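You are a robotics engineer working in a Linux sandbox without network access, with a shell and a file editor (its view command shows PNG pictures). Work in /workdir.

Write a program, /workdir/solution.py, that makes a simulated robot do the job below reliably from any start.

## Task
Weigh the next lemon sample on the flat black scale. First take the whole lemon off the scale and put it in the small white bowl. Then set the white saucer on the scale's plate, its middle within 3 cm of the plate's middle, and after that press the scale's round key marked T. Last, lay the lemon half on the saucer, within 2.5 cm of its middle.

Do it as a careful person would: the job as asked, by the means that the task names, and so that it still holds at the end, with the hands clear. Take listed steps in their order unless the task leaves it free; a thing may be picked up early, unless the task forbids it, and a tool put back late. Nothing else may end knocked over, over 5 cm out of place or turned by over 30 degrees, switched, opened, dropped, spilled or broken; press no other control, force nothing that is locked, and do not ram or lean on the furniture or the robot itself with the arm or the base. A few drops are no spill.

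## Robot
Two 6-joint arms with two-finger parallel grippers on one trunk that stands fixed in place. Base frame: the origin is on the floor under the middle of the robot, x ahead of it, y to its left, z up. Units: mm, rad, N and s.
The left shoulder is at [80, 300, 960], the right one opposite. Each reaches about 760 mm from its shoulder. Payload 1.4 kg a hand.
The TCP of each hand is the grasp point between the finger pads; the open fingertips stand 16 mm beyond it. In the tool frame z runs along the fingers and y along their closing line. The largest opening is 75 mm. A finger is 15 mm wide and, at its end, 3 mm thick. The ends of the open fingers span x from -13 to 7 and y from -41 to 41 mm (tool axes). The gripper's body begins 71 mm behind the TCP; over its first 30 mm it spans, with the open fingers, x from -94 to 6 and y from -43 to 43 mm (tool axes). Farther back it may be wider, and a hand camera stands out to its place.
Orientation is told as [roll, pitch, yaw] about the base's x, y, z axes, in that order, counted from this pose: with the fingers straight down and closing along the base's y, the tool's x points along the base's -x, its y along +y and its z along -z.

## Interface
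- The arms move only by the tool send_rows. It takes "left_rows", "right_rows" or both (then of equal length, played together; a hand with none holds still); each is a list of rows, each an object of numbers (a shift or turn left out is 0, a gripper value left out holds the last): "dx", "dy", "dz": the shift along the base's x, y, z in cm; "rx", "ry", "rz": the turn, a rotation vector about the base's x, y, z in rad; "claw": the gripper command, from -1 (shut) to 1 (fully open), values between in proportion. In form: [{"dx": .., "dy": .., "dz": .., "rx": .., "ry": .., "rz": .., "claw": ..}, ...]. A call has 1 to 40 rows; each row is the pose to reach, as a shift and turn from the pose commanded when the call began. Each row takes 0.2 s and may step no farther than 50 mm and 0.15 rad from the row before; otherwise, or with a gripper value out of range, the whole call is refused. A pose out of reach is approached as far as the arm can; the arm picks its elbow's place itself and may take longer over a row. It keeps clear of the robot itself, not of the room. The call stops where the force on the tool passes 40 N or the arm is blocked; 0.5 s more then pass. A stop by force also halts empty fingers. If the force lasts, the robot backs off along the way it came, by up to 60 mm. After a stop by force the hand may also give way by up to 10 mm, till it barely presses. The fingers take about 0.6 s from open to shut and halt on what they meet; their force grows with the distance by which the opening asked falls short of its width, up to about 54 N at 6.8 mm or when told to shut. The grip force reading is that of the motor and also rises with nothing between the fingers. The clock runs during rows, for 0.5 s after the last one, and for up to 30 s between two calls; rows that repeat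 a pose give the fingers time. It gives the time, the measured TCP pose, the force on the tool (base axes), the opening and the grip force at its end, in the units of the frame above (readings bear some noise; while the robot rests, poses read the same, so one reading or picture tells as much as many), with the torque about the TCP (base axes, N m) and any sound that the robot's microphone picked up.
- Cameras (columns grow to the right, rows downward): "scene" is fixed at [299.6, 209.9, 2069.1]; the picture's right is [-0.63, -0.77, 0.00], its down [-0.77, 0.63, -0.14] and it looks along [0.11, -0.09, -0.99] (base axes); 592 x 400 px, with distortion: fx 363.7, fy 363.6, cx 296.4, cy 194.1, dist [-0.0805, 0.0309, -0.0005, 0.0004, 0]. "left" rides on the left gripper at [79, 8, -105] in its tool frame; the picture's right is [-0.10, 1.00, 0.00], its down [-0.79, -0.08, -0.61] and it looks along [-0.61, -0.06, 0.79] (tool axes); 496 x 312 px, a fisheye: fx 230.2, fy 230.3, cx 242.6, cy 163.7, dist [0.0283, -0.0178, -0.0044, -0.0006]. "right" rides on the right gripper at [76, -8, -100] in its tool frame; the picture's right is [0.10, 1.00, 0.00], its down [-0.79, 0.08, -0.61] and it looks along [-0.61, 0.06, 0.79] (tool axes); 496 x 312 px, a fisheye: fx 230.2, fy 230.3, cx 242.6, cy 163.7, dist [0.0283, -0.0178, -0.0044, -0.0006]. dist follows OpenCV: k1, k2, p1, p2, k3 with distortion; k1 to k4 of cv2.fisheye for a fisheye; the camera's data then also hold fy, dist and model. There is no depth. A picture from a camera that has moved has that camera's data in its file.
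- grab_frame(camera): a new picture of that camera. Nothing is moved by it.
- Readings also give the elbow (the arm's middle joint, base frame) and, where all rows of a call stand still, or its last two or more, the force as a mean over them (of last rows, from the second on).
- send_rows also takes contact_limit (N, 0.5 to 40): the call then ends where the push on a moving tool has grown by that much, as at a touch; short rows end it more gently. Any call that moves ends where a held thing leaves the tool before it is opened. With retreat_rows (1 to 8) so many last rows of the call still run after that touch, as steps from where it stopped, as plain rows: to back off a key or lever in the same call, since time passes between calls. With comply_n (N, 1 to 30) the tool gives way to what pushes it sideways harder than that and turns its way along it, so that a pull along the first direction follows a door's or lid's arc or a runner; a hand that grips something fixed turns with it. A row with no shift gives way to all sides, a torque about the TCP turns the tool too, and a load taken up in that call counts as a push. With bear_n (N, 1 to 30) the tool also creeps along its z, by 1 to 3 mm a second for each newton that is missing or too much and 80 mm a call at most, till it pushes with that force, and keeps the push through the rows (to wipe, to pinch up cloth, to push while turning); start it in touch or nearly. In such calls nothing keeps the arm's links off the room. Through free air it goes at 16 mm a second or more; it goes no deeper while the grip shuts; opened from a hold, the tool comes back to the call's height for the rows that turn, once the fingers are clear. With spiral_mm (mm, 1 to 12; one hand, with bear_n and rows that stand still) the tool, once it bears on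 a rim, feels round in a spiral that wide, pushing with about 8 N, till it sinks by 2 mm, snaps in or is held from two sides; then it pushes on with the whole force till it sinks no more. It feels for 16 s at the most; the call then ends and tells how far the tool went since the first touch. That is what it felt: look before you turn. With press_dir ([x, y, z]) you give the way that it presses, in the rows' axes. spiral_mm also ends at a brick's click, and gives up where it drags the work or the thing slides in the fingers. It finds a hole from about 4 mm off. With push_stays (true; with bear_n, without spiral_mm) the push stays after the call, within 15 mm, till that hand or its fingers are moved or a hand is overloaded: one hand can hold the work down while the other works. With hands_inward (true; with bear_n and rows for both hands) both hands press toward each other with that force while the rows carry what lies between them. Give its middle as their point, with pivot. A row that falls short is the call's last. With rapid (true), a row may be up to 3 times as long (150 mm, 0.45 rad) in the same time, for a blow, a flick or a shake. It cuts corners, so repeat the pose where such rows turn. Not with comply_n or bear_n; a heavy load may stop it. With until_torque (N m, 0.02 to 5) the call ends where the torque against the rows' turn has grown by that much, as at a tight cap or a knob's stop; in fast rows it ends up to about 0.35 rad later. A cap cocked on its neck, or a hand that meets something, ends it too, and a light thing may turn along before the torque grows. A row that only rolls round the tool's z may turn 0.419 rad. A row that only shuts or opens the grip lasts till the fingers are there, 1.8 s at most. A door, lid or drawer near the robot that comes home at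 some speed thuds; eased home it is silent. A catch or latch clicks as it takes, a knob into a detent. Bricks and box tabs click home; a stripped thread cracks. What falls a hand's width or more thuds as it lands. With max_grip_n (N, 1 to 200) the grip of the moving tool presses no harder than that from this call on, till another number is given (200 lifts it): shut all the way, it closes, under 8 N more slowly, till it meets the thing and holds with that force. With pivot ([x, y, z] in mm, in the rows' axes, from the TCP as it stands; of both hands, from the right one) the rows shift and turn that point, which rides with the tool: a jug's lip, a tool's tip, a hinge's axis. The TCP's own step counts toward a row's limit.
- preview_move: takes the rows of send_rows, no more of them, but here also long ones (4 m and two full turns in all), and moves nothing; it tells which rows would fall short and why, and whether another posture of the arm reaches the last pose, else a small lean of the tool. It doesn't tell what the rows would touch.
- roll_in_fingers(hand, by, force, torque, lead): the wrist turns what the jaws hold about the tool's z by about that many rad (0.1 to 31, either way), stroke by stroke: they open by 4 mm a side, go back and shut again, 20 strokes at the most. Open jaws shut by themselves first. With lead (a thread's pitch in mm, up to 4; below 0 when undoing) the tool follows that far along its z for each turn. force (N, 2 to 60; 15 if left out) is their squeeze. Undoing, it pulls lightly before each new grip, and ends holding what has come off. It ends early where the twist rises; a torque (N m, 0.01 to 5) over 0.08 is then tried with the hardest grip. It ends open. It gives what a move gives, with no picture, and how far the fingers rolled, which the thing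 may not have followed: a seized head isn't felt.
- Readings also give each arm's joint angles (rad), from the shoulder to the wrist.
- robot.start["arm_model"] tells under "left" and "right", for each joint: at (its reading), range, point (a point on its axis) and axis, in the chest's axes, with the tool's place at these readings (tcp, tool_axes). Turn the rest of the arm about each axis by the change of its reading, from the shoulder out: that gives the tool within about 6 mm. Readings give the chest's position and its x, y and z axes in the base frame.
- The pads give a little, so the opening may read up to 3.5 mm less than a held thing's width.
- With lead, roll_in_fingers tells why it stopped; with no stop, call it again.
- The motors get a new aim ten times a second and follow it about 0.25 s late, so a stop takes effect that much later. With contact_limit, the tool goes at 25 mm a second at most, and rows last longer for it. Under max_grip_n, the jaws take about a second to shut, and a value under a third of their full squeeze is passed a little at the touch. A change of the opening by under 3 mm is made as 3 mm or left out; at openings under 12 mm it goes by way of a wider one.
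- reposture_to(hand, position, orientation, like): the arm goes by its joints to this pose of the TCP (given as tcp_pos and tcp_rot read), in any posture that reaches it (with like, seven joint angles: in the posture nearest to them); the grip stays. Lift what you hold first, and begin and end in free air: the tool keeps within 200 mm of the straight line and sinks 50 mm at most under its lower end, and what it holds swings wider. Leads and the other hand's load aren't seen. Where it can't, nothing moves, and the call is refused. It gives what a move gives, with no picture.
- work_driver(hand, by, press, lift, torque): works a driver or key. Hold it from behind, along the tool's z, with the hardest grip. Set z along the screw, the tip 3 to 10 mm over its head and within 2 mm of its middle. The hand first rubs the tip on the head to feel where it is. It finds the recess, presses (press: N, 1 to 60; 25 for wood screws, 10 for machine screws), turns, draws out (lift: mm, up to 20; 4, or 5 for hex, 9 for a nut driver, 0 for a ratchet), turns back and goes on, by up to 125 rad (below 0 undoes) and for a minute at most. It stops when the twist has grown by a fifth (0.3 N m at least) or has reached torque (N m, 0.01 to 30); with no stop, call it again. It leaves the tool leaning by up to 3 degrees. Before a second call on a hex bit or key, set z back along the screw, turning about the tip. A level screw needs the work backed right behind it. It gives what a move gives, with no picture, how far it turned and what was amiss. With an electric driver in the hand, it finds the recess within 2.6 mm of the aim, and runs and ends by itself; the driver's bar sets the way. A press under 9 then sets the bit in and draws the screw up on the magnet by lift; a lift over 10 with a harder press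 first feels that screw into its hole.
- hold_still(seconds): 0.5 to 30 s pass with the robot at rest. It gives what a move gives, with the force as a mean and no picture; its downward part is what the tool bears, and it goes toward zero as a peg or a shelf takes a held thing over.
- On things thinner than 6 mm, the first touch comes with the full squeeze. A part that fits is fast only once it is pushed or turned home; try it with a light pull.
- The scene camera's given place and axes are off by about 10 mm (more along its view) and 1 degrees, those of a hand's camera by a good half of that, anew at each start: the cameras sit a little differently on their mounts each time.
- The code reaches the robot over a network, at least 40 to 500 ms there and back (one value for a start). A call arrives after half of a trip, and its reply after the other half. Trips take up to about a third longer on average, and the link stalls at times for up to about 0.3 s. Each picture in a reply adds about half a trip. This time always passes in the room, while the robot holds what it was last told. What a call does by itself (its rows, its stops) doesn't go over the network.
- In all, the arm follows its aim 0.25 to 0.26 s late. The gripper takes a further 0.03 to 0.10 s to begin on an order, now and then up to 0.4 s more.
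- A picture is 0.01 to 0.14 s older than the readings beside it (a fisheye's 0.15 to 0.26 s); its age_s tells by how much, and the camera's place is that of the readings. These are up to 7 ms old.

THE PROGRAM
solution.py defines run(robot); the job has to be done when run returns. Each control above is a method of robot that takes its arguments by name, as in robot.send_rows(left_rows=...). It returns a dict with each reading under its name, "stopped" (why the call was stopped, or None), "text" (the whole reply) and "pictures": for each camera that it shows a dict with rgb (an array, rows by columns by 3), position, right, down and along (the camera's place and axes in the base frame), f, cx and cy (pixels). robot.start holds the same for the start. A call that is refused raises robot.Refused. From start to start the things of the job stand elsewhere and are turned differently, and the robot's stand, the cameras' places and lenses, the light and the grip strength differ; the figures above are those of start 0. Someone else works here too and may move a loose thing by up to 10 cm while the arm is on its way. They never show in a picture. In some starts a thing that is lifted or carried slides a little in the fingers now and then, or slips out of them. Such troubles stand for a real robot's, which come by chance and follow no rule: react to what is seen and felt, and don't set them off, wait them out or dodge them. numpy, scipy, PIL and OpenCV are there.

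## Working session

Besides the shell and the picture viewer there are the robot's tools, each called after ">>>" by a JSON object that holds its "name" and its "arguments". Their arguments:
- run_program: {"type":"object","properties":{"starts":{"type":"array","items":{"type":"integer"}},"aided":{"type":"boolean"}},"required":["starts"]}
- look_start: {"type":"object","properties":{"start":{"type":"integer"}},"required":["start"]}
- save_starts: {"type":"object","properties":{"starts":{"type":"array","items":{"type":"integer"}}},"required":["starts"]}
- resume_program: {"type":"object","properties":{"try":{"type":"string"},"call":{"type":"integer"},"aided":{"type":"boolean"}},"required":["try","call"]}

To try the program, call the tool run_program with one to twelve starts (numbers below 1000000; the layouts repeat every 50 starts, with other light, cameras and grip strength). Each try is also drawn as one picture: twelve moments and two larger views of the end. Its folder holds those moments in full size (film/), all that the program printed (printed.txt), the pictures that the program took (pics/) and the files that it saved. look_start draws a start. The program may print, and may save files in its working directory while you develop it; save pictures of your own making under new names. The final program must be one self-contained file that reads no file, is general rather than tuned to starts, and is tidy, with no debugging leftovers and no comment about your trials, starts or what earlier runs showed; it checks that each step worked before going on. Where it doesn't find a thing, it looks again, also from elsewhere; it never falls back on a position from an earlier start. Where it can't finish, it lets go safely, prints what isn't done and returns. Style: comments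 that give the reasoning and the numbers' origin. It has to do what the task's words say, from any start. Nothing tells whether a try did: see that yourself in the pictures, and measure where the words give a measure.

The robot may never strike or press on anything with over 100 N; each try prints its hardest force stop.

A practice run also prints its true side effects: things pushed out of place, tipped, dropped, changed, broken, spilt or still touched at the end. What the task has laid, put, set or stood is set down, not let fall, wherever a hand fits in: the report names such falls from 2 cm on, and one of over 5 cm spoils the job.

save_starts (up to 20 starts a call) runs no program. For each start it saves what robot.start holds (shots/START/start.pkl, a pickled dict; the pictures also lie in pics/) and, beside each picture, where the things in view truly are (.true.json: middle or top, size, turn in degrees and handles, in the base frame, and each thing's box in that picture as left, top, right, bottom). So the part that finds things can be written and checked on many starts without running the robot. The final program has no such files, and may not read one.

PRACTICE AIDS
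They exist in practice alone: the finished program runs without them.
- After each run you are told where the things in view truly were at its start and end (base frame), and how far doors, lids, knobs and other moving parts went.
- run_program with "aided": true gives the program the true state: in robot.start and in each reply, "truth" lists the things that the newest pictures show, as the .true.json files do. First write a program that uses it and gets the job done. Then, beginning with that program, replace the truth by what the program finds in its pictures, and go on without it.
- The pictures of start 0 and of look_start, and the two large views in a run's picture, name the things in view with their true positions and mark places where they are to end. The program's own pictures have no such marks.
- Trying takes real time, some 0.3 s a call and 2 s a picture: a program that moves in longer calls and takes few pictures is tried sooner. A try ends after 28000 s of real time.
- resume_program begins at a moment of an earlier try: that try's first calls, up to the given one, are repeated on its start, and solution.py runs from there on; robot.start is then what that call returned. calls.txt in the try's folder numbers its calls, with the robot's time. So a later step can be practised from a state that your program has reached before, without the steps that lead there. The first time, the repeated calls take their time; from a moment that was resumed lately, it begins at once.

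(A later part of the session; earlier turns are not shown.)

View /workdir/v/b.png

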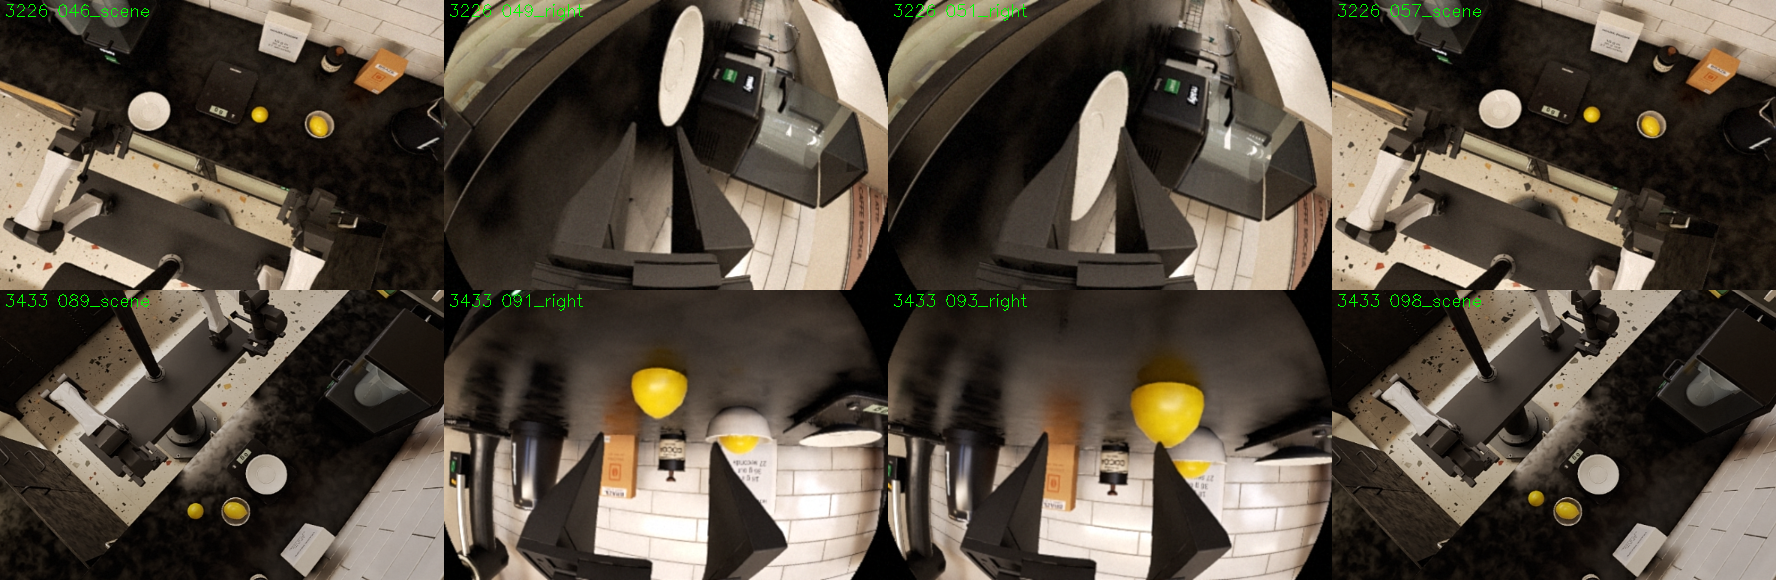

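```bash
cd /workdir && md5sum solution.py runs/03[01]_start*/solution.py | awk '{print $1}' | sort | uniq -c; grep -nE "open\(|imread|imwrite|pickle|truth|np\.load|np\.save" solution.py; grep -nE "^(import|from) " solution.py; cat runs/03[01]_start*/printed.txt
```

```text
     21 86bb9c03ac251df9d57557f5edf5c43f
11:from collections import namedtuple
13:import cv2
14:import numpy as np
15:from scipy.spatial.transform import Rotation
Setback: the lemon is not as it was.
Setback: the saucer is not as it was.
Setback: the half is not as it was.
```

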